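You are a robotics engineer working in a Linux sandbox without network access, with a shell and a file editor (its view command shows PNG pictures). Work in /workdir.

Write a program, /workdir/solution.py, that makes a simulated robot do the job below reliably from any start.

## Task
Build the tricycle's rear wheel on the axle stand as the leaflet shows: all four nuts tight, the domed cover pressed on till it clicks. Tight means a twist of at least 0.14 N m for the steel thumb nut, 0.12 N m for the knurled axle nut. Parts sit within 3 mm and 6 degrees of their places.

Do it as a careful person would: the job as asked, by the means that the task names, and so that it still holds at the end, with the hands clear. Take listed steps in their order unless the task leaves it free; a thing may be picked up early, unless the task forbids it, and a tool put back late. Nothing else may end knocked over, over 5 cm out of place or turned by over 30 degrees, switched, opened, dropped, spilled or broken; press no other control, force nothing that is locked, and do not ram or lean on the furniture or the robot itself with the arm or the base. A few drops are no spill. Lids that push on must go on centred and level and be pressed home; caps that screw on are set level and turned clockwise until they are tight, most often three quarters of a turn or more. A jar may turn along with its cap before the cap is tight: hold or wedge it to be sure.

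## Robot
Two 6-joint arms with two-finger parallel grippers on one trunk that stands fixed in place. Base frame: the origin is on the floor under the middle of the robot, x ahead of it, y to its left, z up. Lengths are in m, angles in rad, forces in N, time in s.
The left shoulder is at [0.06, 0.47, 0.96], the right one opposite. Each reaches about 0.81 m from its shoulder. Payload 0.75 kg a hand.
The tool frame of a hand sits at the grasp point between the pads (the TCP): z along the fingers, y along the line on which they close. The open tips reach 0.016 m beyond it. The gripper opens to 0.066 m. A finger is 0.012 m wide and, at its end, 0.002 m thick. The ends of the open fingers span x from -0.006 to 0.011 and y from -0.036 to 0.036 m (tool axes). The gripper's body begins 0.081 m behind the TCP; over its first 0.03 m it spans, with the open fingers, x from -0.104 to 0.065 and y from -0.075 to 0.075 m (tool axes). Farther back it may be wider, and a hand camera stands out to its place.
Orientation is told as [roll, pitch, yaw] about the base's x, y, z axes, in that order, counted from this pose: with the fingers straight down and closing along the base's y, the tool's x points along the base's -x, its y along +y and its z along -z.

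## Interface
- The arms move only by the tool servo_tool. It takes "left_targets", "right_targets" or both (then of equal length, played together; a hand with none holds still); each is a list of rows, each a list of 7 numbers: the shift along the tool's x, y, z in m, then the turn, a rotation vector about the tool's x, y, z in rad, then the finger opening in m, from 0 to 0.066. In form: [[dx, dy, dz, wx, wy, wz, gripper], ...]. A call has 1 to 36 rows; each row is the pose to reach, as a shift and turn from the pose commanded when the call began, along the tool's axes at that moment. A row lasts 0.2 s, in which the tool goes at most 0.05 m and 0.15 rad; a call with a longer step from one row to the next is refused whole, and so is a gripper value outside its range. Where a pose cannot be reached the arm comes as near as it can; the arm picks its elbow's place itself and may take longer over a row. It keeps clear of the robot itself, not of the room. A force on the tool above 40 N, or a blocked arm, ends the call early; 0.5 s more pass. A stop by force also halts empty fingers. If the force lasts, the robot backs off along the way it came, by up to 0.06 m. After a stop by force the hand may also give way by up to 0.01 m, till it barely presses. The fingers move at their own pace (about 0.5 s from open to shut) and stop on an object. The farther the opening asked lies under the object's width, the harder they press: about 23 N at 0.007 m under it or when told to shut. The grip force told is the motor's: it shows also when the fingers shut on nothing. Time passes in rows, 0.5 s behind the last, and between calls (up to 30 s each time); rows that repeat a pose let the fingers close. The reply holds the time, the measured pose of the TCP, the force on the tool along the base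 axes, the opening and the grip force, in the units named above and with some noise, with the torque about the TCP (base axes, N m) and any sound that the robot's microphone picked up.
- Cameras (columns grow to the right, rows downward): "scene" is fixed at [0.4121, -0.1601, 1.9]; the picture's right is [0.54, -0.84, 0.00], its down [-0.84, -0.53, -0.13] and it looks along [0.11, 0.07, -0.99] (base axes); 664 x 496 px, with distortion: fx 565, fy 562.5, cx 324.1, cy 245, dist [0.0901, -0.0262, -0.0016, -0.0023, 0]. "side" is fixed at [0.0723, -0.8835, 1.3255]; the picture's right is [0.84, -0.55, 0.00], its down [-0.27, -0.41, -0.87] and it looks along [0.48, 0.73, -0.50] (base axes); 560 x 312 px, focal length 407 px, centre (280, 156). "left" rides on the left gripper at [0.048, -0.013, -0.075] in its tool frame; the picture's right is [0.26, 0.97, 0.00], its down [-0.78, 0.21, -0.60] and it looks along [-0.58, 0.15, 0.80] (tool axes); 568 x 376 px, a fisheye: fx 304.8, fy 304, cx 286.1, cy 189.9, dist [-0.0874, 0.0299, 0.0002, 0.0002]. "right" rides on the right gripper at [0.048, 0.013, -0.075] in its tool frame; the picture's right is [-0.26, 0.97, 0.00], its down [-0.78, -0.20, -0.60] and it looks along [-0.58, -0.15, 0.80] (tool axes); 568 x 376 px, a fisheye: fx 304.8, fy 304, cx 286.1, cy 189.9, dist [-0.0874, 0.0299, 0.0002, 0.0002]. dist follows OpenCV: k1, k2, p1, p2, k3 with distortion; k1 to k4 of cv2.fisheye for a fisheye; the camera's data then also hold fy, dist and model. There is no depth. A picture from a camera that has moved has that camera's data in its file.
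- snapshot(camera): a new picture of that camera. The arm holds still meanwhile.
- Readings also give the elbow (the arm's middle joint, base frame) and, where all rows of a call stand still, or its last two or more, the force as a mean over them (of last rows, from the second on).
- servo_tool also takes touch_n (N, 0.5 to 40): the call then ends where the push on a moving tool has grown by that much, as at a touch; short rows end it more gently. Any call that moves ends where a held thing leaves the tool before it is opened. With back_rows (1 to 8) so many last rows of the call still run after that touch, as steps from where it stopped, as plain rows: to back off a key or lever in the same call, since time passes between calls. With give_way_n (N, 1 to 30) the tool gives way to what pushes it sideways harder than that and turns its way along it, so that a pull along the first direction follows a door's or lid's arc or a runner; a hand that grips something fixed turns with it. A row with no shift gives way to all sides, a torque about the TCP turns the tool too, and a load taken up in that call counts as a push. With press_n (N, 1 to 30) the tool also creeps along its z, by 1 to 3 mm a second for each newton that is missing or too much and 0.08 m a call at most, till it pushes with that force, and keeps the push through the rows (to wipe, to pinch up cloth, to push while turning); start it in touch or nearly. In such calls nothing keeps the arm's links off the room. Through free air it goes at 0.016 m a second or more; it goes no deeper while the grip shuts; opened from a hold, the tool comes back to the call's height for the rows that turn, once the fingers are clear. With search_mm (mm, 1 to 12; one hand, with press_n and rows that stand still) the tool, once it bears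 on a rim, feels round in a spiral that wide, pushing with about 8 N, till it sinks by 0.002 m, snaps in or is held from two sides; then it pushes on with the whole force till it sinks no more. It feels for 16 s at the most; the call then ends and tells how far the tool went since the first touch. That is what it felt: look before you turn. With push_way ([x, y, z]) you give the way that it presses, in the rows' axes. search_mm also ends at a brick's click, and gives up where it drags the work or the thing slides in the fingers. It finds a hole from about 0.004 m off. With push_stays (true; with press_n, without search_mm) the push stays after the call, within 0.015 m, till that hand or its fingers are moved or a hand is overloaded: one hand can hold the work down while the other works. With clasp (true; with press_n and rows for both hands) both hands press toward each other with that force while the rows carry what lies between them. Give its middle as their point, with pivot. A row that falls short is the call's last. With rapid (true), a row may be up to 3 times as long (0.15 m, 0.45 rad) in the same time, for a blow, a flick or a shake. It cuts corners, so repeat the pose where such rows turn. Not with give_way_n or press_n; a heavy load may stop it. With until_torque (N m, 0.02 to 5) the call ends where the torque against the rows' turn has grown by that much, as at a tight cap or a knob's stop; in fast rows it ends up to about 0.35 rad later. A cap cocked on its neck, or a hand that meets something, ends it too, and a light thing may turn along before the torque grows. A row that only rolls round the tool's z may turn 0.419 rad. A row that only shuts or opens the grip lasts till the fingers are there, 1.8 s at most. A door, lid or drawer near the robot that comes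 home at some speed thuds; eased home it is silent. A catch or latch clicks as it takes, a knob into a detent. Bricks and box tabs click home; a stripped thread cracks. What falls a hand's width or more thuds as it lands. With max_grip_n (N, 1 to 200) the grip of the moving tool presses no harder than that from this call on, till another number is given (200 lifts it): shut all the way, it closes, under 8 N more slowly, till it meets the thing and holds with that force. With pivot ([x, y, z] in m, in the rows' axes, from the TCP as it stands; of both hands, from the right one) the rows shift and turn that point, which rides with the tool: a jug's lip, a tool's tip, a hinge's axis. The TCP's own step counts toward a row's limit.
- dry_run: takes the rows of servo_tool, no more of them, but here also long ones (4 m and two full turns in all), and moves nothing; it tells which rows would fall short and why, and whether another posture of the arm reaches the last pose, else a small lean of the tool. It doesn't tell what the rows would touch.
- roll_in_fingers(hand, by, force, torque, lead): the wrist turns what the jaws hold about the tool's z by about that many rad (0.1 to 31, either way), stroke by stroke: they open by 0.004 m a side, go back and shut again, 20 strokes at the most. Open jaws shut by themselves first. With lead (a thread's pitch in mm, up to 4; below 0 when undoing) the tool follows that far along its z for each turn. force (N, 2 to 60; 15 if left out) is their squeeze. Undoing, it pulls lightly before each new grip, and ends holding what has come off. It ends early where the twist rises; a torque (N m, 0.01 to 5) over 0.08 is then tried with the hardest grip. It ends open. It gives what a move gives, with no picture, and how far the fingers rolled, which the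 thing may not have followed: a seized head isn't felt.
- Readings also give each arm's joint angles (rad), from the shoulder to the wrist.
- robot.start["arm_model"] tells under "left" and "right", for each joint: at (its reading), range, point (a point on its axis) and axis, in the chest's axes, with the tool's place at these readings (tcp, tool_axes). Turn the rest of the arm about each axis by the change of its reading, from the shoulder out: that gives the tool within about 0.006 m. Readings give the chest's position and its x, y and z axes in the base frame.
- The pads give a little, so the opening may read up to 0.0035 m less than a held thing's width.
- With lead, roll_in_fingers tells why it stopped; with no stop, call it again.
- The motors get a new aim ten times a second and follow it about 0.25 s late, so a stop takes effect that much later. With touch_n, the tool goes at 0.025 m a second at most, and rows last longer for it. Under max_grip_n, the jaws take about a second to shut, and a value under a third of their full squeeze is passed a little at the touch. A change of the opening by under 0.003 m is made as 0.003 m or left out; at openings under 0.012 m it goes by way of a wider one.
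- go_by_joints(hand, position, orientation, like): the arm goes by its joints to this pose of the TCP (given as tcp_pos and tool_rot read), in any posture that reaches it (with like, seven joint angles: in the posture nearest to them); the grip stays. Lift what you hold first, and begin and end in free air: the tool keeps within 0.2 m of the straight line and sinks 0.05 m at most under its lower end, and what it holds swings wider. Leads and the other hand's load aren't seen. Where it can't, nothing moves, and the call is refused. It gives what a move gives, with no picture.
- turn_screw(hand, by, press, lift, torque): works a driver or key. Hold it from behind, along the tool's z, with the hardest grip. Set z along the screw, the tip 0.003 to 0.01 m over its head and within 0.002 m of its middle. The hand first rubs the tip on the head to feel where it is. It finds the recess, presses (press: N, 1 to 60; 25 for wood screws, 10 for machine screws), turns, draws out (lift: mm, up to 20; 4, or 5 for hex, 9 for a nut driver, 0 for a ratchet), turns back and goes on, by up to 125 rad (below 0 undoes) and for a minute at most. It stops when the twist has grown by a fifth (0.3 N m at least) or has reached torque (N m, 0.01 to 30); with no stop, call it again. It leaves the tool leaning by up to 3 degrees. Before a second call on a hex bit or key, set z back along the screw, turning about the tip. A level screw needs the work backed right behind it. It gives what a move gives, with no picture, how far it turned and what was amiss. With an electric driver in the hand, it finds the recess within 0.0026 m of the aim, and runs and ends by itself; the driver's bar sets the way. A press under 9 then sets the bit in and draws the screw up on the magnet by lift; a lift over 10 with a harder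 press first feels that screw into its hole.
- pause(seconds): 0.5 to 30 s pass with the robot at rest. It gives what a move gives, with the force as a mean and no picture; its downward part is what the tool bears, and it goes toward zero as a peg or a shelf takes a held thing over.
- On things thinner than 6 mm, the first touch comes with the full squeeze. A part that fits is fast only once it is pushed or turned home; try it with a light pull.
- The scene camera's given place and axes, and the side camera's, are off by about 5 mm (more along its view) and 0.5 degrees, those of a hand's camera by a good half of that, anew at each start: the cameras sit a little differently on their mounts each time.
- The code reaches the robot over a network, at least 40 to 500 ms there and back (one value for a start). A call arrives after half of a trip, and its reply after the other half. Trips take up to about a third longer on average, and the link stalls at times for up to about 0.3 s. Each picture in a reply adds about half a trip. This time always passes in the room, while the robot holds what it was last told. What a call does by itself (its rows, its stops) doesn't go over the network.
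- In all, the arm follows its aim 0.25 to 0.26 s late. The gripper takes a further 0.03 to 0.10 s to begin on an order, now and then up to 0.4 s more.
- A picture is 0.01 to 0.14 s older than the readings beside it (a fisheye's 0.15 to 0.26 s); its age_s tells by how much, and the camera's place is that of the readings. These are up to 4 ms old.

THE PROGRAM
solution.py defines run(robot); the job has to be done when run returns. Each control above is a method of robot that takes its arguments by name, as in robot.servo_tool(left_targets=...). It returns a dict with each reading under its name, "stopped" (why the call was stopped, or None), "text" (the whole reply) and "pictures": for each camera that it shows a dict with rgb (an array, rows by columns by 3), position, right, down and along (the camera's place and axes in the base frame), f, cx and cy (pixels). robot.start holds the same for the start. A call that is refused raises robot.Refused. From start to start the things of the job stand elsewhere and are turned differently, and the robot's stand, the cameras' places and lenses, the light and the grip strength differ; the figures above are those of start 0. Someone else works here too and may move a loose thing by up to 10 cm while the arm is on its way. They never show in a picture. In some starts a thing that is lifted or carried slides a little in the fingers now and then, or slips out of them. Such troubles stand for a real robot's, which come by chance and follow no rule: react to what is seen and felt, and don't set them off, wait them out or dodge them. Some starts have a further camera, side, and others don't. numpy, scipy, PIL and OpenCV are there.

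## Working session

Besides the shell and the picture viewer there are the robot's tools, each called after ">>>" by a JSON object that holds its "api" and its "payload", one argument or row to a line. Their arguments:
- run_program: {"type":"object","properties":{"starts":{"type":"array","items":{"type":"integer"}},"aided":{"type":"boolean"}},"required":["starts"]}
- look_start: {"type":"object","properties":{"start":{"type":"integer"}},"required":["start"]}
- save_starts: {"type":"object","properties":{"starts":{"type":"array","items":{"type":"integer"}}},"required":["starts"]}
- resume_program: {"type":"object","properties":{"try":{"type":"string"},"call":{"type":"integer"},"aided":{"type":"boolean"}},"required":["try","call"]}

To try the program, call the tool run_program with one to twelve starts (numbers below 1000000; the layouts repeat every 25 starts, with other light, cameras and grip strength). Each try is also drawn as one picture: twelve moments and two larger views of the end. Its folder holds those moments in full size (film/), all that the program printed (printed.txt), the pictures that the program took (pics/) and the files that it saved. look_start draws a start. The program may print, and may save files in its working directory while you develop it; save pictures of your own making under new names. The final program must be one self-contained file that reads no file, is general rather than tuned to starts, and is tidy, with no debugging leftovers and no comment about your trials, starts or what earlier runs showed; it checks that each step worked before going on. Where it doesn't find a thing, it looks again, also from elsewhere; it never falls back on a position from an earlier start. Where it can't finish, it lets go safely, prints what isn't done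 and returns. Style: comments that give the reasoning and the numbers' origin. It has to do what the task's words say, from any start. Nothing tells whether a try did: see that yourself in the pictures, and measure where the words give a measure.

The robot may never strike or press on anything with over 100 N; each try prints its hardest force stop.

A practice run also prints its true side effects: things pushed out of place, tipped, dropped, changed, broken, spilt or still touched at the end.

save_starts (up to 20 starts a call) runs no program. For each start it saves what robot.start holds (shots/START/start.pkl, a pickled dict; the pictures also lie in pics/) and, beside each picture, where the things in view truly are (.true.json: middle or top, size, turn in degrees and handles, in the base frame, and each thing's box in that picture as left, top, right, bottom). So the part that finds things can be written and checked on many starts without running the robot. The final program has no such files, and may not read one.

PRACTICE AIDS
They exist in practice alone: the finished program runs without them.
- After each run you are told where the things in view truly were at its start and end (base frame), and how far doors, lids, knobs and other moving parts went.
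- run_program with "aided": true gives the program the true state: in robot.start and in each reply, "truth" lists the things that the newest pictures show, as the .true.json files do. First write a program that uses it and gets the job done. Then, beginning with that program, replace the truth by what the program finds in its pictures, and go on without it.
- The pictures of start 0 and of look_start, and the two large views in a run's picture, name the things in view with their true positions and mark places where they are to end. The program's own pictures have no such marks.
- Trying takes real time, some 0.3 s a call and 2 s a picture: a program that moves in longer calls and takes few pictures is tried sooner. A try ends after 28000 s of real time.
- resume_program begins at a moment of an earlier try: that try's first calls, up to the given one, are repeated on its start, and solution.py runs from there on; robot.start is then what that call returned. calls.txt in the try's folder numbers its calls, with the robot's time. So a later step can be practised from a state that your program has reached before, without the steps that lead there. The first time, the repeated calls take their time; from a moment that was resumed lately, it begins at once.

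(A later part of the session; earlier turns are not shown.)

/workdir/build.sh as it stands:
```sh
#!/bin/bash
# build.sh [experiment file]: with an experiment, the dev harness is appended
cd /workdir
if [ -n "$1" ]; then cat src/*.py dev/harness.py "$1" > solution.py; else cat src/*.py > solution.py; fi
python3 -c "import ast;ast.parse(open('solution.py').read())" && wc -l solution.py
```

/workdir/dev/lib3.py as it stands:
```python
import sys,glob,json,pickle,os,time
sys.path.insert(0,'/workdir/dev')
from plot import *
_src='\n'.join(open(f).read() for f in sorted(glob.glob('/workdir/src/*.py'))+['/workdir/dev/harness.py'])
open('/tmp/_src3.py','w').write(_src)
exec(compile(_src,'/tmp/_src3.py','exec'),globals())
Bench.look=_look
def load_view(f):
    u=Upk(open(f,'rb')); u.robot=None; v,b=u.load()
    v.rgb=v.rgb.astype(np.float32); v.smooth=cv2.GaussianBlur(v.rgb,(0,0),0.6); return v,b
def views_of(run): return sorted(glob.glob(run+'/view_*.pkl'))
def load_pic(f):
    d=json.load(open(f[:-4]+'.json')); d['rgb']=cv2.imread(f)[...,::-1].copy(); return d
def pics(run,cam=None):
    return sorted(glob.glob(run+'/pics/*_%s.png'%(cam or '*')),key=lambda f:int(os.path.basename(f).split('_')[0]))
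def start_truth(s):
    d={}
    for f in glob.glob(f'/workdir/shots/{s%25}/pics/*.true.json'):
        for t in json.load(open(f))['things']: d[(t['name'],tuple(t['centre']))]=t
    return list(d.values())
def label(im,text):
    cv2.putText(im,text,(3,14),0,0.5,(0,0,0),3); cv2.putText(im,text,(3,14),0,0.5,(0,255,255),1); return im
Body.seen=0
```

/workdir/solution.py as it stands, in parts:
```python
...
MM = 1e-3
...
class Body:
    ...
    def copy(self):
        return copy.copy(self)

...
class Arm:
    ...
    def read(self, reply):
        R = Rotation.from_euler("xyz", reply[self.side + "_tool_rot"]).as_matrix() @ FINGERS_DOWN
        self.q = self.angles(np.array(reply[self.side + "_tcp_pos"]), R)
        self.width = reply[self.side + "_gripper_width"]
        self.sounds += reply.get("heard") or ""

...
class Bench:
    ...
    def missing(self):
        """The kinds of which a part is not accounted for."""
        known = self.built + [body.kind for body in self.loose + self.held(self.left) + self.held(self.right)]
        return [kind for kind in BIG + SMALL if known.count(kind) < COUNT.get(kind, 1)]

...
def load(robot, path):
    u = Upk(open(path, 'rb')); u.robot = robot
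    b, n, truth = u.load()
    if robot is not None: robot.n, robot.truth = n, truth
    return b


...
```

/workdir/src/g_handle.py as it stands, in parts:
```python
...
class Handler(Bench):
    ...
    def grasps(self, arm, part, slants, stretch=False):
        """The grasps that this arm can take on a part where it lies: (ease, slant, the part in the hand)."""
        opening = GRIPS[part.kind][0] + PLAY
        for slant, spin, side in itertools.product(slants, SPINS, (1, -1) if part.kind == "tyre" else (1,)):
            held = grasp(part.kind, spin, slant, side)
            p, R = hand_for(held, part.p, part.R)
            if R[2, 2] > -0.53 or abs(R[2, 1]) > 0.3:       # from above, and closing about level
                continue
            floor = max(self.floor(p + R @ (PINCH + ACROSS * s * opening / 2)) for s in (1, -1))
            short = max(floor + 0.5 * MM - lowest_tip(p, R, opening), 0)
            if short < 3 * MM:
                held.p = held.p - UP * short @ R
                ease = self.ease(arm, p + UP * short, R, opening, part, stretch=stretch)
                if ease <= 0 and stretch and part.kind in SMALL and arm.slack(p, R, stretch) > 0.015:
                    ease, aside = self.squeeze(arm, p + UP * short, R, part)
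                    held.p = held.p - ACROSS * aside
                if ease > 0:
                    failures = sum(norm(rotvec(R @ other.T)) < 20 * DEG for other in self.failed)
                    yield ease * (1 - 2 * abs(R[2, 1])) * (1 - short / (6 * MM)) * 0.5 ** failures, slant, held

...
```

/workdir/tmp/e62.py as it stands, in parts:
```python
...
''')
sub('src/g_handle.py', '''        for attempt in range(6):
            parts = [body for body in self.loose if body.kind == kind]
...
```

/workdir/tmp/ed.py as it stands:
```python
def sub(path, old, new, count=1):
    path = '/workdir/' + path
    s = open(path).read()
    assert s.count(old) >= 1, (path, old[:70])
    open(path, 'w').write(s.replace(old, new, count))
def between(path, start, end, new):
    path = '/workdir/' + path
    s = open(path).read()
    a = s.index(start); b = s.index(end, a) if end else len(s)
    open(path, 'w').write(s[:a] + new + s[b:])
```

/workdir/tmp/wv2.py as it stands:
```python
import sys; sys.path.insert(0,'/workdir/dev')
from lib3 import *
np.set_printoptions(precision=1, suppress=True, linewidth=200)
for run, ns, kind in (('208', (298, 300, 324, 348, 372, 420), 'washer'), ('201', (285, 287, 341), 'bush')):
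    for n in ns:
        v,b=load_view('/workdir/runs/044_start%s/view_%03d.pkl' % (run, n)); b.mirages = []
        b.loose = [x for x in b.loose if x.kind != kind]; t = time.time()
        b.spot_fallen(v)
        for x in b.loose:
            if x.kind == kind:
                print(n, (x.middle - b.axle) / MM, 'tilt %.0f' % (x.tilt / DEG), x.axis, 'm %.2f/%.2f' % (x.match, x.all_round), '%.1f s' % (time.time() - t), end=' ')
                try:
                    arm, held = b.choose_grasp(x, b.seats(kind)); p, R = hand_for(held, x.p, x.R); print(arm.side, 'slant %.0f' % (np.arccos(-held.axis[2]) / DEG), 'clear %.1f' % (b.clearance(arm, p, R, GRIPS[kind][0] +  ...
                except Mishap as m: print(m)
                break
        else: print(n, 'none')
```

```bash
cd /workdir; cat > tmp/e63.py <<'E'
from ed import *
sub('src/g_handle.py', '''            if short < 3 * MM:
''', '''            if short < (5 if stretch else 3) * MM:      # the tips can't go lower, so the pinch is that much too high
''')
E
cd tmp; python3 e63.py; cd ..; python3 tmp/wv2.py | tail -3; ./build.sh; awk 'length>120' src/*.py; python3 tmp/names.py solution.py; python3 tmp/fake.py 2>&1 | tail -3; head -30 solution.py
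```

```text
285 [-43.6  18.8  62. ] tilt 180 [ 0.  0. -1.] m 0.71/0.68 4.3 s right slant 123 clear 0.0
287 [-44.   18.8  62. ] tilt 180 [ 0.  0. -1.] m 0.66/0.62 3.2 s right slant 123 clear 0.0
341 [-43.8  19.2  62.2] tilt 180 [ 0.  0. -1.] m 0.69/0.67 3.9 s right slant 123 clear 0.0
2229 solution.py
unknown set()
attrs {'__dict__'}
unused {None, '_'}
    self.mirages.append(part)
    ^^^^^^^^^^^^
AttributeError: 'Job' object has no attribute 'mirages'
"""Builds the tricycle's rear wheel on the axle stand, in the leaflet's order.

Seeing. Every thing has a model of its edges, which is fitted to the pictures. The fixed camera finds
the board and the stand; the hand cameras find the parts, and measure how each sits in the fingers
and on the wheel.

Moving. The joints are soft, and their readings are off by degrees. So each arm learns its errors
from every picture in which the board, the stand or the wheel shows, and leads its joints by their
friction. The force readings are too coarse to feel a part; what the hand meets shows in how far it
falls short of its goal, and the joints' give turns an aim beyond a contact into a known push.

Building. The right hand puts every part on; the left one fetches those that lie out of its reach.
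A part is lined up by eye, slid on, let go and looked at. Nuts are run down stroke by stroke until
the twist asked for shows, and the cover is pressed until it clicks. A step that fails is taken up
again from wherever the part then is.

Units are m, rad and N; sizes that are listed in mm say so.
"""

import contextlib
import copy
import itertools

import cv2
import numpy as np
from scipy.linalg import block_diag
from scipy.ndimage import distance_transform_edt
from scipy.spatial.transform import Rotation

MM = 1e-3
```

```bash
cd /workdir; cat tmp/fake.py | head -40
```

```text
import sys; sys.path.insert(0,'/workdir/dev')
from lib3 import *
import lib3; lib3.save=lambda *a:0
run=glob.glob('/workdir/runs/037_start60')[0]
class Fake:
    class Refused(Exception): pass
    n=0; first_truth=None; last_truth=[]; truth={}; t=0; log=[dict(rep=dict(right_torque=[0,0,0],t=0,right_gripper_force=0,left_gripper_force=0))]; strokes=0
    def servo_tool(s,**k):
        s.n+=1; side='right' if 'right_targets' in k else 'left'; arm=getattr(s.b,side); row=np.array(k[side+'_targets'][-1])
        p,R,_=arm.chain(arm.aim); q=arm.angles(p+R@row[:3],R@turn(row[3:6])); q=q-arm.lead(q,np.sign(q-arm.q)*(np.abs(q-arm.q)>0.02)); p,R,_=arm.chain(q)
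        s.strokes+='until_torque' in k
        return {side+'_tcp_pos':p+np.array([0.001,0,0])*bool(k.get('rapid')),side+'_tool_rot':Rotation.from_matrix(R@FINGERS_DOWN).as_euler('xyz'),side+'_gripper_width':max(row[6],0.019),'stopped':'torque grew' if 'until_torque' in k and s.strokes>12 else None,'text':''}
    def snapshot(s,camera):
        s.n+=1; arm=getattr(s.b,camera); d=load_pic(pics(run,camera)[5]); p,R,_=arm.chain(arm.q); o,A=arm.mount(); d['position']=p+R@o; d['right'],d['down'],d['along']=(R@A).T
        return dict(pictures={camera:d})
f=Fake(); u=Upk(open(run+'/state_04.pkl','rb')); u.robot=f; b,_,_=u.load(); f.b=b; b.setbacks,b.failed=3,[]; b.find_stand=lambda:0
lib3.HELD_UP=1
seat=b.seats('thumb nut')[0]
b.screw(seat,SITS['thumb nut'])
b.recover()
try: b.take('bush',b.seats('bush'))
except Trouble as t: print('T',t)
```

```bash
cd /workdir; sed -i 's/b.setbacks,b.failed=3,\[\];/b.setbacks,b.failed,b.mirages=3,[],[];/' tmp/fake.py; time timeout 500 python3 tmp/fake.py 2>&1 | tail -3 | cut -c1-200 &
cat > tmp/st.py <<'E'
# the tidy file's start phase against a log, as far as its moves agree
import pickle, glob, json, cv2, os, numpy as np
run = 'runs/044_start214'; log = pickle.load(open(run + '/log.pkl', 'rb'))
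P = sorted((f for f in glob.glob(run + '/pics/*.png') if not os.path.basename(f).startswith('000')), key=lambda f: int(os.path.basename(f).split('_')[0]))
class Done(BaseException): pass
class Stub:
    class Refused(Exception): pass
    start = pickle.load(open(run + '/start.pkl', 'rb')); n = 0
    def call(s, name, kw):
        if s.n >= 15: raise Done
        e = log[s.n]; s.n += 1; assert e['call'] == name, (s.n, name); rep = dict(e['rep'])
        if name == 'snapshot':
            f = P.pop(0)[:-4]; p = json.load(open(f + '.json')); p['rgb'] = cv2.imread(f + '.png')[..., ::-1].copy(); rep['pictures'] = {kw['camera']: p}
        return rep
    def snapshot(s, **k): return s.call('snapshot', k)
    def servo_tool(s, **k): return s.call('servo_tool', k)
G = {}; exec(open('solution.py').read(), G); G['HELD_UP'] = 1; G['Arm'].track_aim = lambda *a: 0
b = G['Job'](Stub())
try: b.start()
except Done: pass
print(b.robot.n, np.round(b.right.errors * 1e3), b.missing(), [(x.kind, np.round(x.p, 3).tolist()) for x in b.loose])
E
python3 tmp/st.py; wait
```

```text
 [332] view not placed
 [332] survey: missing ['bush']
T the bush is nowhere to be seen
Traceback (most recent call last):
  File "/workdir/tmp/st.py", line 19, in <module>
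    try: b.start()
         ~~~~~~~^^
  File "<string>", line 1830, in start
  File "<string>", line 1375, in survey
  File "<string>", line 1214, in look_at
  File "<string>", line 1110, in cross_to
  File "<string>", line 779, in follow
  File "<string>", line 752, in send
  File "/workdir/tmp/st.py", line 16, in servo_tool
    def servo_tool(s, **k): return s.call('servo_tool', k)
                                   ~~~~~~^^^^^^^^^^^^^^^^^
  File "/workdir/tmp/st.py", line 11, in call
    e = log[s.n]; s.n += 1; assert e['call'] == name, (s.n, name); rep = dict(e['rep'])
                                   ^^^^^^^^^^^^^^^^^
AssertionError: (14, 'servo_tool')

real	6m19.282s
user	10m56.467s
sys	0m12.463s
```

>>> {"api": "run_program", "payload": {
  "starts": [302,307,311,316,319,321],
  "aided": false
}}

```text
start 302: the program ran to its end; ended at 2008 s after 850 calls; force stops 0; side effects: none; picture: runs/045_start302/film.png
truly, at the start (base frame, m): black axle collar middle [0.453, 0.256, 0.755], turned 110.0 degrees; studded wheel disc middle [0.676, -0.295, 0.765], turned -90.0 degrees; solid tyre middle [0.685, 0.209, 0.76], turned 27.0 degrees; drilled wheel disc middle [0.537, -0.505, 0.755], turned -157.0 degrees; nylon wheel bush middle [0.497, 0.247, 0.758], turned 139.0 degrees; thick axle washer middle [0.49, 0.13, 0.759], turned -90.0 degrees; steel thumb nut middle [0.509, -0.096, 0.759], turned -17.0 degrees; steel thumb nut middle [0.456, -0.053, 0.759], turned -71.0 degrees; steel thumb nut middle [0.542, -0.289, 0.759], turned 33.0 degrees; knurled axle nut middle [0.434, 0.033, 0.751], turned 21.0 degrees; domed axle cover middle [0.49, 0.005, 0.759], turned -90.0 degrees; wheel board middle [0.6, -0.1, 0.752],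 turned -90.0 degrees; axle stand middle [0.64, -0.1, 0.795], turned -90.0 degrees
truly, at the end (base frame, m): black axle collar middle [0.648, -0.099, 0.779], turned 88.0 degrees; studded wheel disc middle [0.648, -0.099, 0.801], turned -18.0 degrees; solid tyre middle [0.647, -0.1, 0.799], turned 43.0 degrees; drilled wheel disc middle [0.648, -0.099, 0.807], turned -139.0 degrees; nylon wheel bush middle [0.648, -0.099, 0.816], turned -164.0 degrees; thick axle washer middle [0.648, -0.099, 0.827], turned -67.0 degrees; steel thumb nut middle [0.678, -0.131, 0.812], turned 12.0 degrees; steel thumb nut middle [0.661, -0.057, 0.812], turned 7.0 degrees; steel thumb nut middle [0.605, -0.108, 0.812], turned -102.0 degrees; knurled axle nut middle [0.648, -0.099, 0.837], turned -140.0 degrees; domed axle cover middle [0.648, -0.099, 0.841], turned -138.0 degrees
Trying again: stopped in row 6 (left hand): the held thing left the tool; the commanded pose is now the measured one.
The wheel is built: four nuts tight, the cover clicked home.

start 307: the program ran to its end; ended at 1808 s after 774 calls; force stops 0; side effects: none; picture: runs/045_start307/film.png
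truly, at the start (base frame, m): black axle collar middle [0.585, 0.306, 0.755], turned -32.0 degrees; studded wheel disc middle [0.626, -0.245, 0.765], turned -90.0 degrees; solid tyre middle [0.58, 0.149, 0.76], turned 175.0 degrees; drilled wheel disc middle [0.47, -0.423, 0.757], turned 172.0 degrees; nylon wheel bush middle [0.491, 0.288, 0.758], turned -34.0 degrees; thick axle washer middle [0.44, 0.18, 0.759], turned -90.0 degrees; steel thumb nut middle [0.409, -0.12, 0.759], turned -129.0 degrees; steel thumb nut middle [0.513, -0.174, 0.759], turned 139.0 degrees; steel thumb nut middle [0.411, -0.307, 0.759], turned -130.0 degrees; knurled axle nut middle [0.379, 0.13, 0.75], turned 86.0 degrees; domed axle cover middle [0.44, 0.055, 0.759], turned -90.0 degrees; wheel board middle [0.55, -0.05, 0.752], turned -90.0 degrees; axle stand middle [0.59, -0.05, 0.795], turned -90.0 degrees
truly, at the end (base frame, m): black axle collar middle [0.591, -0.051, 0.779], turned -85.0 degrees; studded wheel disc middle [0.591, -0.051, 0.801], turned -3.0 degrees; solid tyre middle [0.591, -0.051, 0.799], turned -114.0 degrees; drilled wheel disc middle [0.592, -0.051, 0.807], turned -123.0 degrees; nylon wheel bush middle [0.591, -0.052, 0.816], turned 25.0 degrees; thick axle washer middle [0.591, -0.052, 0.827], turned 0.0 degrees; steel thumb nut middle [0.594, -0.008, 0.812], turned 78.0 degrees; steel thumb nut middle [0.552, -0.071, 0.812], turned 103.0 degrees; steel thumb nut middle [0.628, -0.076, 0.812], turned 48.0 degrees; knurled axle nut middle [0.591, -0.052, 0.837], turned 41.0 degrees; domed axle cover middle [0.591, -0.052, 0.841], turned -102.0 degrees
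The wheel is built: four nuts tight, the cover clicked home.

start 311: the program ran to its end; ended at 1867 s after 780 calls; force stops 0; side effects: none; picture: runs/045_start311/film.png
truly, at the start (base frame, m): black axle collar middle [0.453, 0.134, 0.755], turned -78.0 degrees; studded wheel disc middle [0.702, -0.44, 0.765], turned 104.0 degrees; solid tyre middle [0.672, 0.133, 0.76], turned 86.0 degrees; drilled wheel disc middle [0.528, -0.505, 0.757], turned -90.0 degrees; nylon wheel bush middle [0.465, 0.223, 0.749], turned 113.0 degrees; thick axle washer middle [0.49, 0.03, 0.759], turned -90.0 degrees; steel thumb nut middle [0.531, -0.315, 0.759], turned -93.0 degrees; steel thumb nut middle [0.483, -0.149, 0.759], turned -157.0 degrees; steel thumb nut middle [0.432, -0.397, 0.75], turned -28.0 degrees; knurled axle nut middle [0.441, -0.176, 0.755], turned -46.0 degrees; domed axle cover middle [0.49, -0.095, 0.759], turned -90.0 degrees; wheel board middle [0.6, -0.2, 0.752], turned -90.0 degrees; axle stand middle [0.64, -0.2, 0.795], turned -90.0 degrees
truly, at the end (base frame, m): black axle collar middle [0.645, -0.2, 0.779], turned -136.0 degrees; studded wheel disc middle [0.644, -0.2, 0.801], turned -143.0 degrees; solid tyre middle [0.644, -0.201, 0.799], turned 112.0 degrees; drilled wheel disc middle [0.645, -0.2, 0.807], turned -24.0 degrees; nylon wheel bush middle [0.644, -0.2, 0.816], turned 144.0 degrees; thick axle washer middle [0.644, -0.2, 0.827], turned -113.0 degrees; steel thumb nut middle [0.67, -0.235, 0.812], turned -12.0 degrees; steel thumb nut middle [0.6, -0.205, 0.812], turned 70.0 degrees; steel thumb nut middle [0.662, -0.16, 0.812], turned 59.0 degrees; knurled axle nut middle [0.644,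 -0.2, 0.837], turned -10.0 degrees; domed axle cover middle [0.644, -0.2, 0.841], turned -144.0 degrees; wheel board middle [0.602, -0.2, 0.752], turned -90.0 degrees
Trying again: stopped in row 6 (right hand): the held thing left the tool; the commanded pose is now the measured one.
The wheel is built: four nuts tight, the cover clicked home.

start 316: the program ran to its end; ended at 1827 s after 814 calls; force stops 0; side effects: none; picture: runs/045_start316/film.png
truly, at the start (base frame, m): black axle collar middle [0.501, 0.29, 0.755], turned 128.0 degrees; studded wheel disc middle [0.669, -0.333, 0.765], turned 175.0 degrees; solid tyre middle [0.64, 0.206, 0.76], turned 1.0 degrees; drilled wheel disc middle [0.464, -0.453, 0.756], turned -140.0 degrees; nylon wheel bush middle [0.487, 0.219, 0.758], turned -165.0 degrees; thick axle washer middle [0.44, 0.18, 0.759], turned -90.0 degrees; steel thumb nut middle [0.442, -0.046, 0.759], turned 22.0 degrees; steel thumb nut middle [0.453, 0.007, 0.759], turned 157.0 degrees; steel thumb nut middle [0.558, -0.278, 0.759], turned 89.0 degrees; knurled axle nut middle [0.381, 0.052, 0.75], turned -93.0 degrees; domed axle cover middle [0.558, -0.164, 0.759], turned 65.0 degrees
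truly, at the end (base frame, m): black axle collar middle [0.598, -0.048, 0.779], turned 107.0 degrees; studded wheel disc middle [0.598, -0.047, 0.801], turned -13.0 degrees; solid tyre middle [0.598, -0.048, 0.799], turned 56.0 degrees; drilled wheel disc middle [0.599, -0.048, 0.807], turned 106.0 degrees; nylon wheel bush middle [0.598, -0.047, 0.816], turned 171.0 degrees; thick axle washer middle [0.598, -0.048, 0.827], turned -110.0 degrees; steel thumb nut middle [0.556, -0.06, 0.812], turned -49.0 degrees; steel thumb nut middle [0.63, -0.078, 0.812], turned -129.0 degrees; steel thumb nut middle [0.608, -0.005, 0.812], turned -151.0 degrees; knurled axle nut middle [0.599, -0.048, 0.837], turned -80.0 degrees; domed axle cover middle [0.599, -0.048, 0.841], turned 27.0 degrees
Trying again: stopped in row 7 (left hand): the held thing left the tool; the commanded pose is now the measured one.
The wheel is built: four nuts tight, the cover clicked home.

start 319: the program ran to its end; ended at 1860 s after 793 calls; force stops 0; side effects: none; picture: runs/045_start319/film.png
truly, at the start (base frame, m): black axle collar middle [0.54, 0.304, 0.755], turned -70.0 degrees; studded wheel disc middle [0.626, -0.245, 0.765], turned -90.0 degrees; solid tyre middle [0.605, 0.175, 0.76], turned -90.0 degrees; drilled wheel disc middle [0.437, -0.435, 0.757], turned 39.0 degrees; nylon wheel bush middle [0.614, 0.373, 0.749], turned -80.0 degrees; thick axle washer middle [0.44, 0.18, 0.759], turned -90.0 degrees; steel thumb nut middle [0.409, -0.128, 0.759], turned -23.0 degrees; steel thumb nut middle [0.395, -0.072, 0.759], turned -164.0 degrees; steel thumb nut middle [0.581, -0.345, 0.759], turned 161.0 degrees; knurled axle nut middle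 [0.379, 0.138, 0.75], turned -67.0 degrees; domed axle cover middle [0.459, -0.184, 0.759], turned -81.0 degrees; wheel board middle [0.55, -0.05, 0.752], turned -90.0 degrees; axle stand middle [0.59, -0.05, 0.795], turned -90.0 degrees
truly, at the end (base frame, m): black axle collar middle [0.594, -0.049, 0.779], turned -134.0 degrees; studded wheel disc middle [0.594, -0.049, 0.801], turned -13.0 degrees; solid tyre middle [0.593, -0.049, 0.799], turned -35.0 degrees; drilled wheel disc middle [0.594, -0.049, 0.807], turned 107.0 degrees; nylon wheel bush middle [0.594, -0.049, 0.816], turned -80.0 degrees; thick axle washer middle [0.594, -0.049, 0.827], turned 14.0 degrees; steel thumb nut middle [0.626, -0.079, 0.812], turned -12.0 degrees; steel thumb nut middle [0.603, -0.006, 0.812], turned -92.0 degrees; steel thumb nut middle [0.552, -0.062, 0.812], turned 45.0 degrees; knurled axle nut middle [0.594, -0.049, 0.837], turned -151.0 degrees; domed axle cover middle [0.594, -0.049, 0.841], turned -144.0 degrees
Trying again: the bush is not where it was seen.
The wheel is built: four nuts tight, the cover clicked home.

start 321: the program ran to its end; ended at 1918 s after 771 calls; force stops 0; side effects: none; picture: runs/045_start321/film.png
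truly, at the start (base frame, m): black axle collar middle [0.492, 0.15, 0.755], turned 130.0 degrees; studded wheel disc middle [0.626, -0.245, 0.765], turned -90.0 degrees; solid tyre middle [0.632, 0.215, 0.76], turned 93.0 degrees; drilled wheel disc middle [0.526, -0.434, 0.757], turned -1.0 degrees; nylon wheel bush middle [0.487, 0.25, 0.758], turned -125.0 degrees; thick axle washer middle [0.44, 0.18, 0.759], turned -90.0 degrees; steel thumb nut middle [0.451, -0.217, 0.759], turned -24.0 degrees; steel thumb nut middle [0.397, -0.139, 0.759], turned 8.0 degrees; steel thumb nut middle [0.404, -0.395, 0.759], turned -87.0 degrees; knurled axle nut middle [0.383, -0.03, 0.751], turned 105.0 degrees; domed axle cover middle [0.458, -0.009, 0.759], turned -150.0 degrees; wheel board middle [0.55, -0.05, 0.752], turned -90.0 degrees; axle stand middle [0.59, -0.05, 0.795], turned -90.0 degrees
truly, at the end (base frame, m): black axle collar middle [0.595, -0.049, 0.779], turned 79.0 degrees; studded wheel disc middle [0.595, -0.049, 0.801], turned -11.0 degrees; solid tyre middle [0.595, -0.049, 0.799], turned 94.0 degrees; drilled wheel disc middle [0.595, -0.049, 0.807], turned -130.0 degrees; nylon wheel bush middle [0.595, -0.049, 0.816], turned -133.0 degrees; thick axle washer middle [0.595, -0.049, 0.827], turned -80.0 degrees; steel thumb nut middle [0.603, -0.005, 0.812], turned -175.0 degrees; steel thumb nut middle [0.628, -0.077, 0.812], turned 107.0 degrees; steel thumb nut middle [0.553, -0.063, 0.812], turned -94.0 degrees; knurled axle nut middle [0.595, -0.049, 0.837], turned -39.0 degrees; domed axle cover middle [0.595, -0.049, 0.841], turned -140.0 degrees
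The wheel is built: four nuts tight, the cover clicked home.
```

```bash
cd /workdir; cp solution.py old/solution_r6.py; cp -r src old/src_r6; ls -la --time-style=full-iso runs/045_start*/film.png | awk '{print $7, $9}'; python3 - <<'E'
import cv2, numpy as np, glob
ims = [cv2.imread(f)[600:] for f in sorted(glob.glob('/workdir/runs/045_start*/film.png'))]
ims = [cv2.resize(i, (960, 300)) for i in ims]
cv2.imwrite('/workdir/tmp/p.png', np.vstack([np.hstack(ims[i:i+2]) for i in (0, 2, 4)]))
E
```

```text
00:00:00.000000000 runs/045_start302/film.png
00:00:00.000000000 runs/045_start307/film.png
00:00:00.000000000 runs/045_start311/film.png
00:00:00.000000000 runs/045_start316/film.png
00:00:00.000000000 runs/045_start319/film.png
00:00:00.000000000 runs/045_start321/film.png
```

View /workdir/tmp/p.png

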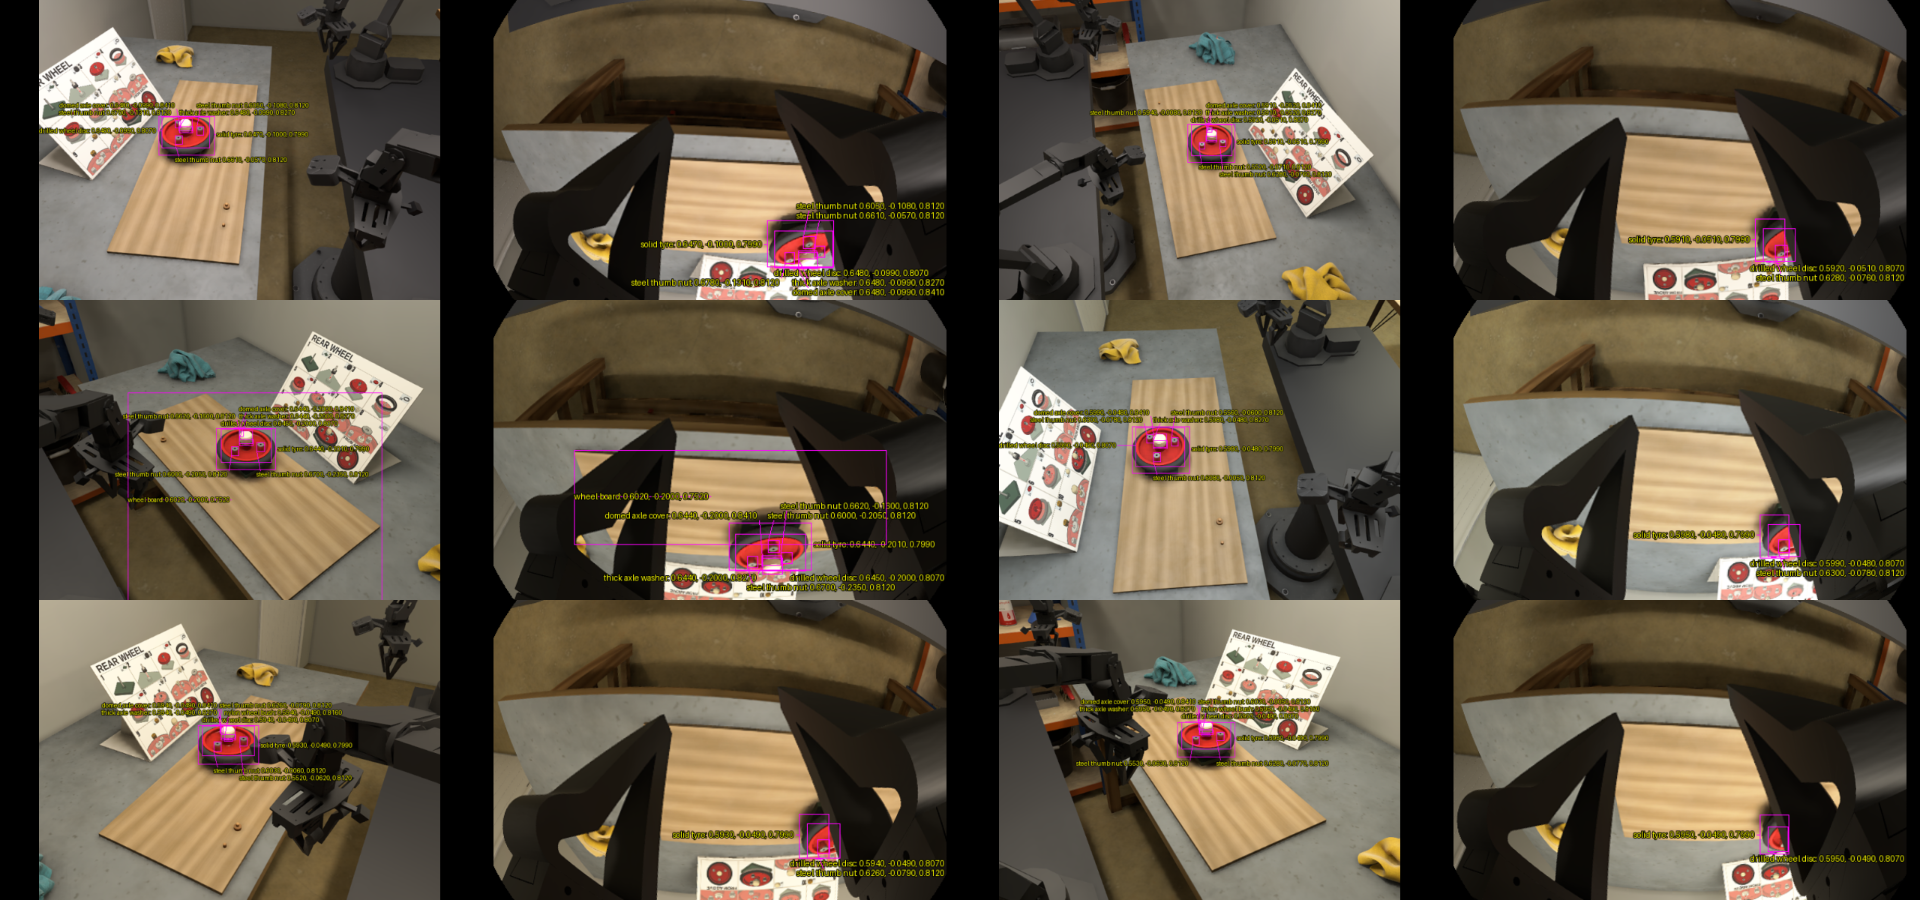

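```bash
cd /workdir; ps -eo pid,pcpu,etime,cmd --sort=-pcpu | head -5 | cut -c1-140; df -h /workdir | tail -1; cmp solution.py old/solution_r6.py && echo same
```

```text
  PID %CPU     ELAPSED CMD
10069  0.6    09:05:28 [kdamond.0]
    1  0.4    21:19:51 /process_api --firecracker-init --addr 0.0.0.0:2024 --max-ws-buffer-size 32768 --block-local-connections --log-vsock-
14725  0.0    01:26:51 [kworker/1:2-virtio_vsock]
/dev/vda        252G   13G   69G  16% /
same
```

>>> {"api": "run_program", "payload": {
  "starts": [304,310,313,320],
  "aided": false
}}

```text
start 304: the program ran to its end; ended at 1688 s after 708 calls; force stops 0; side effects: none; picture: runs/046_start304/film.png
truly, at the start (base frame, m): black axle collar middle [0.43, 0.123, 0.755], turned -93.0 degrees; studded wheel disc middle [0.555, -0.47, 0.765], turned -163.0 degrees; solid tyre middle [0.505, -0.025, 0.76], turned -90.0 degrees; drilled wheel disc middle [0.318, -0.626, 0.757], turned -8.0 degrees; nylon wheel bush middle [0.483, 0.107, 0.758], turned -98.0 degrees; thick axle washer middle [0.34, -0.02, 0.759], turned -90.0 degrees; steel thumb nut middle [0.309, -0.294, 0.759], turned 69.0 degrees; steel thumb nut middle [0.421, -0.387, 0.759], turned -40.0 degrees; steel thumb nut middle [0.424, -0.451, 0.759], turned 61.0 degrees; knurled axle nut middle [0.282, -0.107, 0.751], turned -70.0 degrees; domed axle cover middle [0.627, -0.273, 0.755], turned -25.0 degrees; wheel board middle [0.45, -0.25, 0.752], turned -90.0 degrees; axle stand middle [0.49, -0.25, 0.795], turned -90.0 degrees
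truly, at the end (base frame, m): black axle collar middle [0.496, -0.25, 0.779], turned 82.0 degrees; studded wheel disc middle [0.496, -0.25, 0.801], turned -12.0 degrees; solid tyre middle [0.496, -0.251, 0.799], turned 83.0 degrees; drilled wheel disc middle [0.496, -0.25, 0.807], turned -133.0 degrees; nylon wheel bush middle [0.495, -0.25, 0.816], turned 154.0 degrees; thick axle washer middle [0.495, -0.25, 0.827], turned -125.0 degrees; steel thumb nut middle [0.505, -0.207, 0.812], turned -145.0 degrees; steel thumb nut middle [0.454, -0.264, 0.812], turned -115.0 degrees; steel thumb nut middle [0.528, -0.279, 0.812], turned -166.0 degrees; knurled axle nut middle [0.495, -0.25, 0.837], turned 103.0 degrees; domed axle cover middle [0.495, -0.25, 0.841], turned -75.0 degrees; wheel board middle [0.452, -0.25, 0.752], turned -90.0 degrees; axle stand middle [0.495, -0.25, 0.795], turned -90.0 degrees
The wheel is built: four nuts tight, the cover clicked home.

start 310: the program ran to its end; ended at 2146 s after 732 calls; force stops 0; side effects: none; picture: runs/046_start310/film.png
truly, at the start (base frame, m): black axle collar middle [0.493, 0.293, 0.746], turned 21.0 degrees; studded wheel disc middle [0.626, -0.345, 0.765], turned -90.0 degrees; solid tyre middle [0.608, 0.164, 0.76], turned 179.0 degrees; drilled wheel disc middle [0.444, -0.455, 0.757], turned 20.0 degrees; nylon wheel bush middle [0.375, 0.139, 0.752], turned 84.0 degrees; thick axle washer middle [0.44, 0.08, 0.759], turned -90.0 degrees; steel thumb nut middle [0.51, -0.288, 0.759], turned -43.0 degrees; steel thumb nut middle [0.417, -0.273, 0.759], turned 0.0 degrees; steel thumb nut middle [0.44, -0.339, 0.759], turned -90.0 degrees; knurled axle nut middle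 [0.496, 0.033, 0.755], turned 113.0 degrees; domed axle cover middle [0.4, -0.114, 0.759], turned 23.0 degrees; wheel board middle [0.55, -0.15, 0.752], turned -90.0 degrees; axle stand middle [0.59, -0.15, 0.795], turned -90.0 degrees
truly, at the end (base frame, m): studded wheel disc middle [0.592, -0.15, 0.801], turned -10.0 degrees; solid tyre middle [0.592, -0.151, 0.799], turned -175.0 degrees; drilled wheel disc middle [0.592, -0.15, 0.807], turned -132.0 degrees; nylon wheel bush middle [0.593, -0.15, 0.816], turned -89.0 degrees; thick axle washer middle [0.593, -0.15, 0.827], turned -73.0 degrees; steel thumb nut middle [0.551, -0.165, 0.812], turned -124.0 degrees; steel thumb nut middle [0.626, -0.178, 0.812], turned -10.0 degrees; steel thumb nut middle [0.6, -0.107, 0.812], turned 27.0 degrees; knurled axle nut middle [0.593, -0.15, 0.837], turned 73.0 degrees; domed axle cover middle [0.593, -0.15, 0.841], turned -38.0 degrees; wheel board middle [0.551, -0.15, 0.752], turned -90.0 degrees
The wheel is built: four nuts tight, the cover clicked home.

start 313: the program ran to its end; ended at 1892 s after 782 calls; force stops 0; side effects: none; picture: runs/046_start313/film.png
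truly, at the start (base frame, m): black axle collar middle [0.593, 0.268, 0.746], turned -115.0 degrees; studded wheel disc middle [0.626, -0.345, 0.765], turned -90.0 degrees; solid tyre middle [0.601, 0.107, 0.76], turned 22.0 degrees; drilled wheel disc middle [0.533, -0.531, 0.757], turned -20.0 degrees; nylon wheel bush middle [0.393, 0.091, 0.758], turned -81.0 degrees; thick axle washer middle [0.44, 0.08, 0.759], turned -90.0 degrees; steel thumb nut middle [0.485, -0.27, 0.759], turned -124.0 degrees; steel thumb nut middle [0.414, -0.184, 0.759], turned 25.0 degrees; steel thumb nut middle [0.355, -0.357, 0.75], turned -45.0 degrees; knurled axle nut middle [0.38, 0.033, 0.75], turned -68.0 degrees; domed axle cover middle [0.439, -0.053, 0.759], turned -87.0 degrees; wheel board middle [0.55, -0.15, 0.752], turned -90.0 degrees; axle stand middle [0.59, -0.15, 0.795], turned -90.0 degrees
truly, at the end (base frame, m): studded wheel disc middle [0.594, -0.149, 0.801], turned -11.0 degrees; solid tyre middle [0.595, -0.15, 0.799], turned 54.0 degrees; drilled wheel disc middle [0.594, -0.15, 0.807], turned -12.0 degrees; nylon wheel bush middle [0.594, -0.15, 0.816], turned -110.0 degrees; thick axle washer middle [0.594, -0.15, 0.827], turned -82.0 degrees; steel thumb nut middle [0.603, -0.106, 0.812], turned -18.0 degrees; steel thumb nut middle [0.628, -0.178, 0.812], turned 60.0 degrees; steel thumb nut middle [0.553, -0.164, 0.812], turned -142.0 degrees; knurled axle nut middle [0.594, -0.149, 0.837], turned -70.0 degrees; domed axle cover middle [0.594, -0.149, 0.841], turned -97.0 degrees; wheel board middle [0.552, -0.149, 0.752], turned -90.0 degrees
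The wheel is built: four nuts tight, the cover clicked home.

start 320: the program ran to its end; ended at 1891 s after 794 calls; force stops 0; side effects: none; picture: runs/046_start320/film.png
truly, at the start (base frame, m): black axle collar middle [0.455, 0.261, 0.755], turned -8.0 degrees; studded wheel disc middle [0.676, -0.295, 0.765], turned -90.0 degrees; solid tyre middle [0.695, 0.21, 0.76], turned -99.0 degrees; drilled wheel disc middle [0.493, -0.454, 0.757], turned 156.0 degrees; nylon wheel bush middle [0.548, 0.33, 0.749], turned -8.0 degrees; thick axle washer middle [0.49, 0.13, 0.759], turned -90.0 degrees; steel thumb nut middle [0.449, -0.231, 0.759], turned 134.0 degrees; steel thumb nut middle [0.536, -0.247, 0.759], turned 165.0 degrees; steel thumb nut middle [0.626, -0.428, 0.759], turned 70.0 degrees; knurled axle nut middle [0.456, 0.078, 0.755], turned 68.0 degrees; domed axle cover middle [0.453, -0.037, 0.759], turned 52.0 degrees; wheel board middle [0.6, -0.1, 0.752], turned -90.0 degrees; axle stand middle [0.64, -0.1, 0.795], turned -90.0 degrees
truly, at the end (base frame, m): black axle collar middle [0.643, -0.101, 0.779], turned -134.0 degrees; studded wheel disc middle [0.643, -0.1, 0.801], turned 96.0 degrees; solid tyre middle [0.643, -0.1, 0.799], turned -17.0 degrees; drilled wheel disc middle [0.643, -0.1, 0.807], turned -143.0 degrees; nylon wheel bush middle [0.643, -0.101, 0.816], turned 6.0 degrees; thick axle washer middle [0.643, -0.1, 0.827], turned -30.0 degrees; steel thumb nut middle [0.668, -0.136, 0.812], turned -141.0 degrees; steel thumb nut middle [0.661, -0.06, 0.812], turned -91.0 degrees; steel thumb nut middle [0.599, -0.105, 0.812], turned -41.0 degrees; knurled axle nut middle [0.643, -0.101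, 0.837], turned 63.0 degrees; domed axle cover middle [0.643, -0.101, 0.841], turned 68.0 degrees
The wheel is built: four nuts tight, the cover clicked home.
```

```bash
cd /workdir; cmp solution.py old/solution_r6.py && echo same; grep -n -i "open(\|pickle\|imwrite\|truth\|debug\|TODO\|start [0-9]" solution.py | head; ls runs/046_start310/film | tr '\n' ' '; python3 - <<'E'
import cv2, numpy as np, glob
F = sorted(glob.glob('/workdir/runs/046_start*/film.png'))
ends = [cv2.resize(cv2.imread(f)[600:, :640], (480, 300)) for f in F]
rows = [np.hstack(ends)]
for s in (310, 313):
    fr = sorted(glob.glob('/workdir/runs/046_start%d/film/*.png' % s))[:4]
    rows.append(np.hstack([cv2.resize(cv2.imread(f), (480, 360)) for f in fr]))
cv2.imwrite('/workdir/tmp/p.png', np.vstack(rows))
E
```

```text
same
00_0s.png 01_63s.png 02_117s.png 03_189s.png 04_298s.png 05_478s.png 06_779s.png 07_965s.png 08_1189s.png 09_1469s.png 10_1809s.png 11_2146s.png 
```

View /workdir/tmp/p.png

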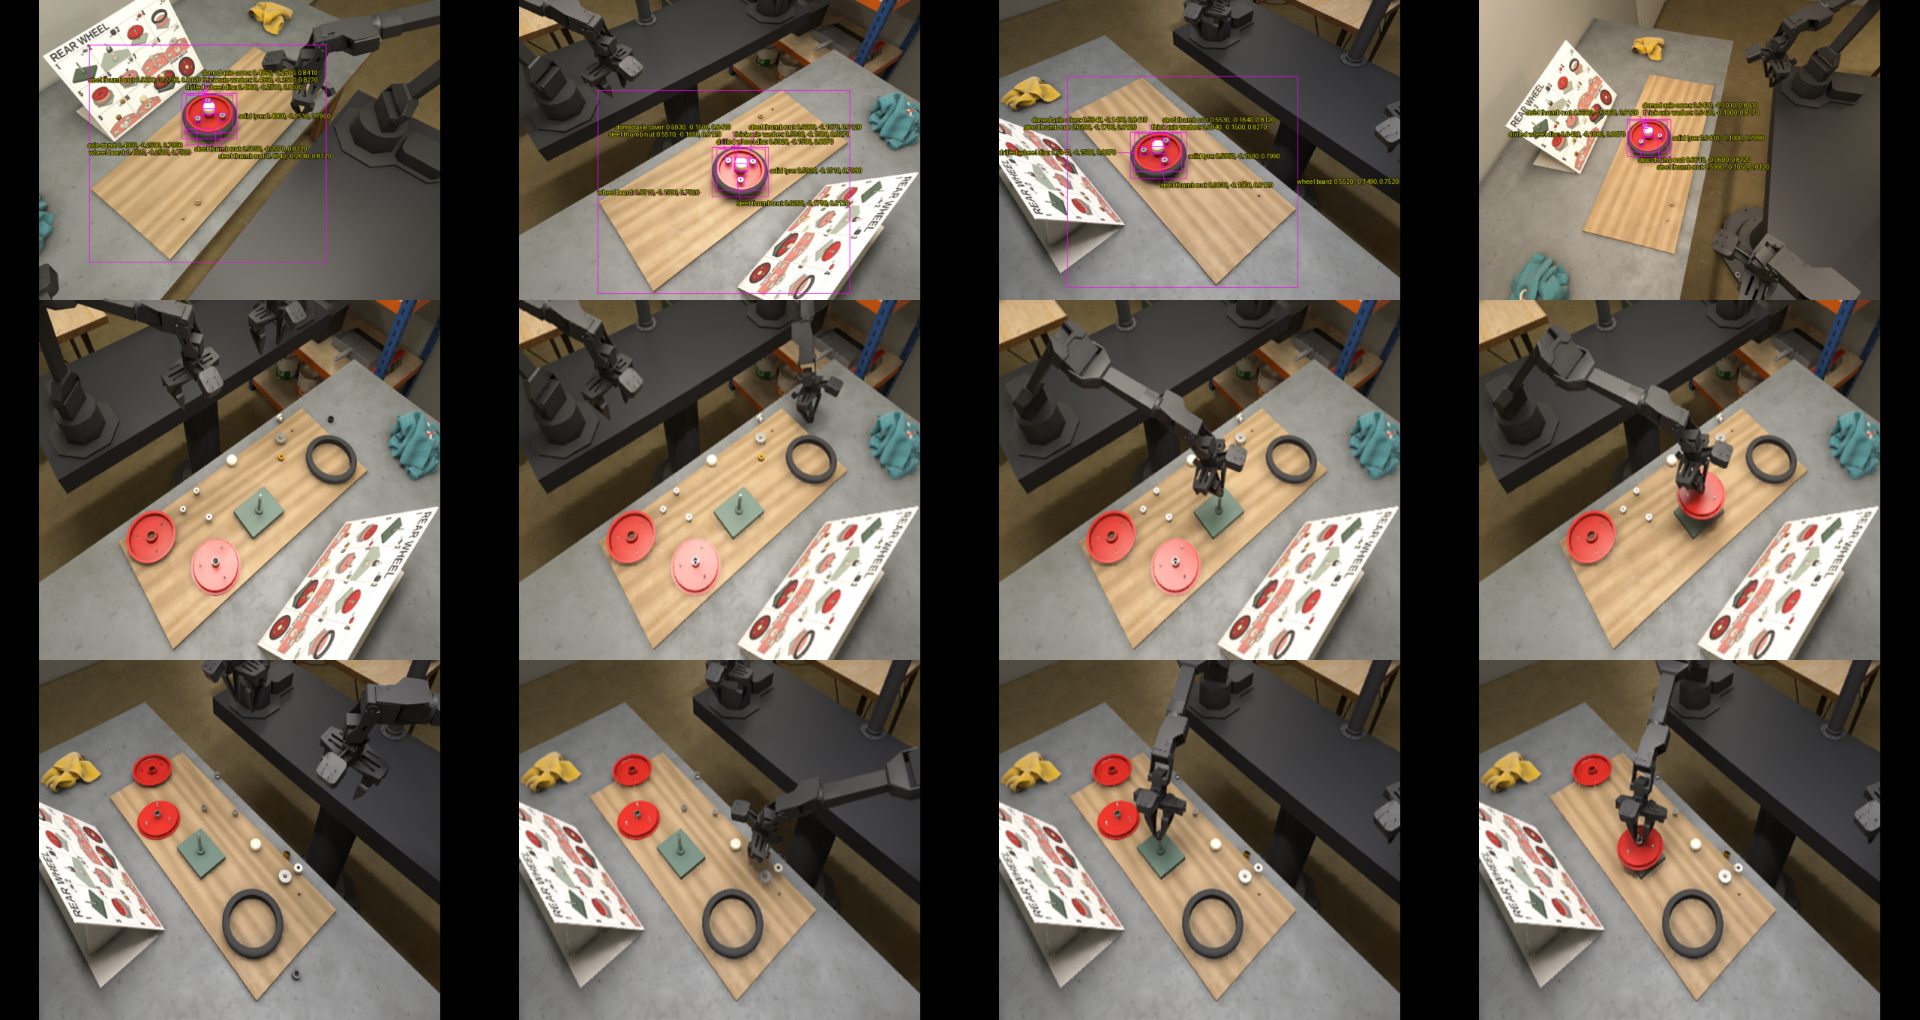

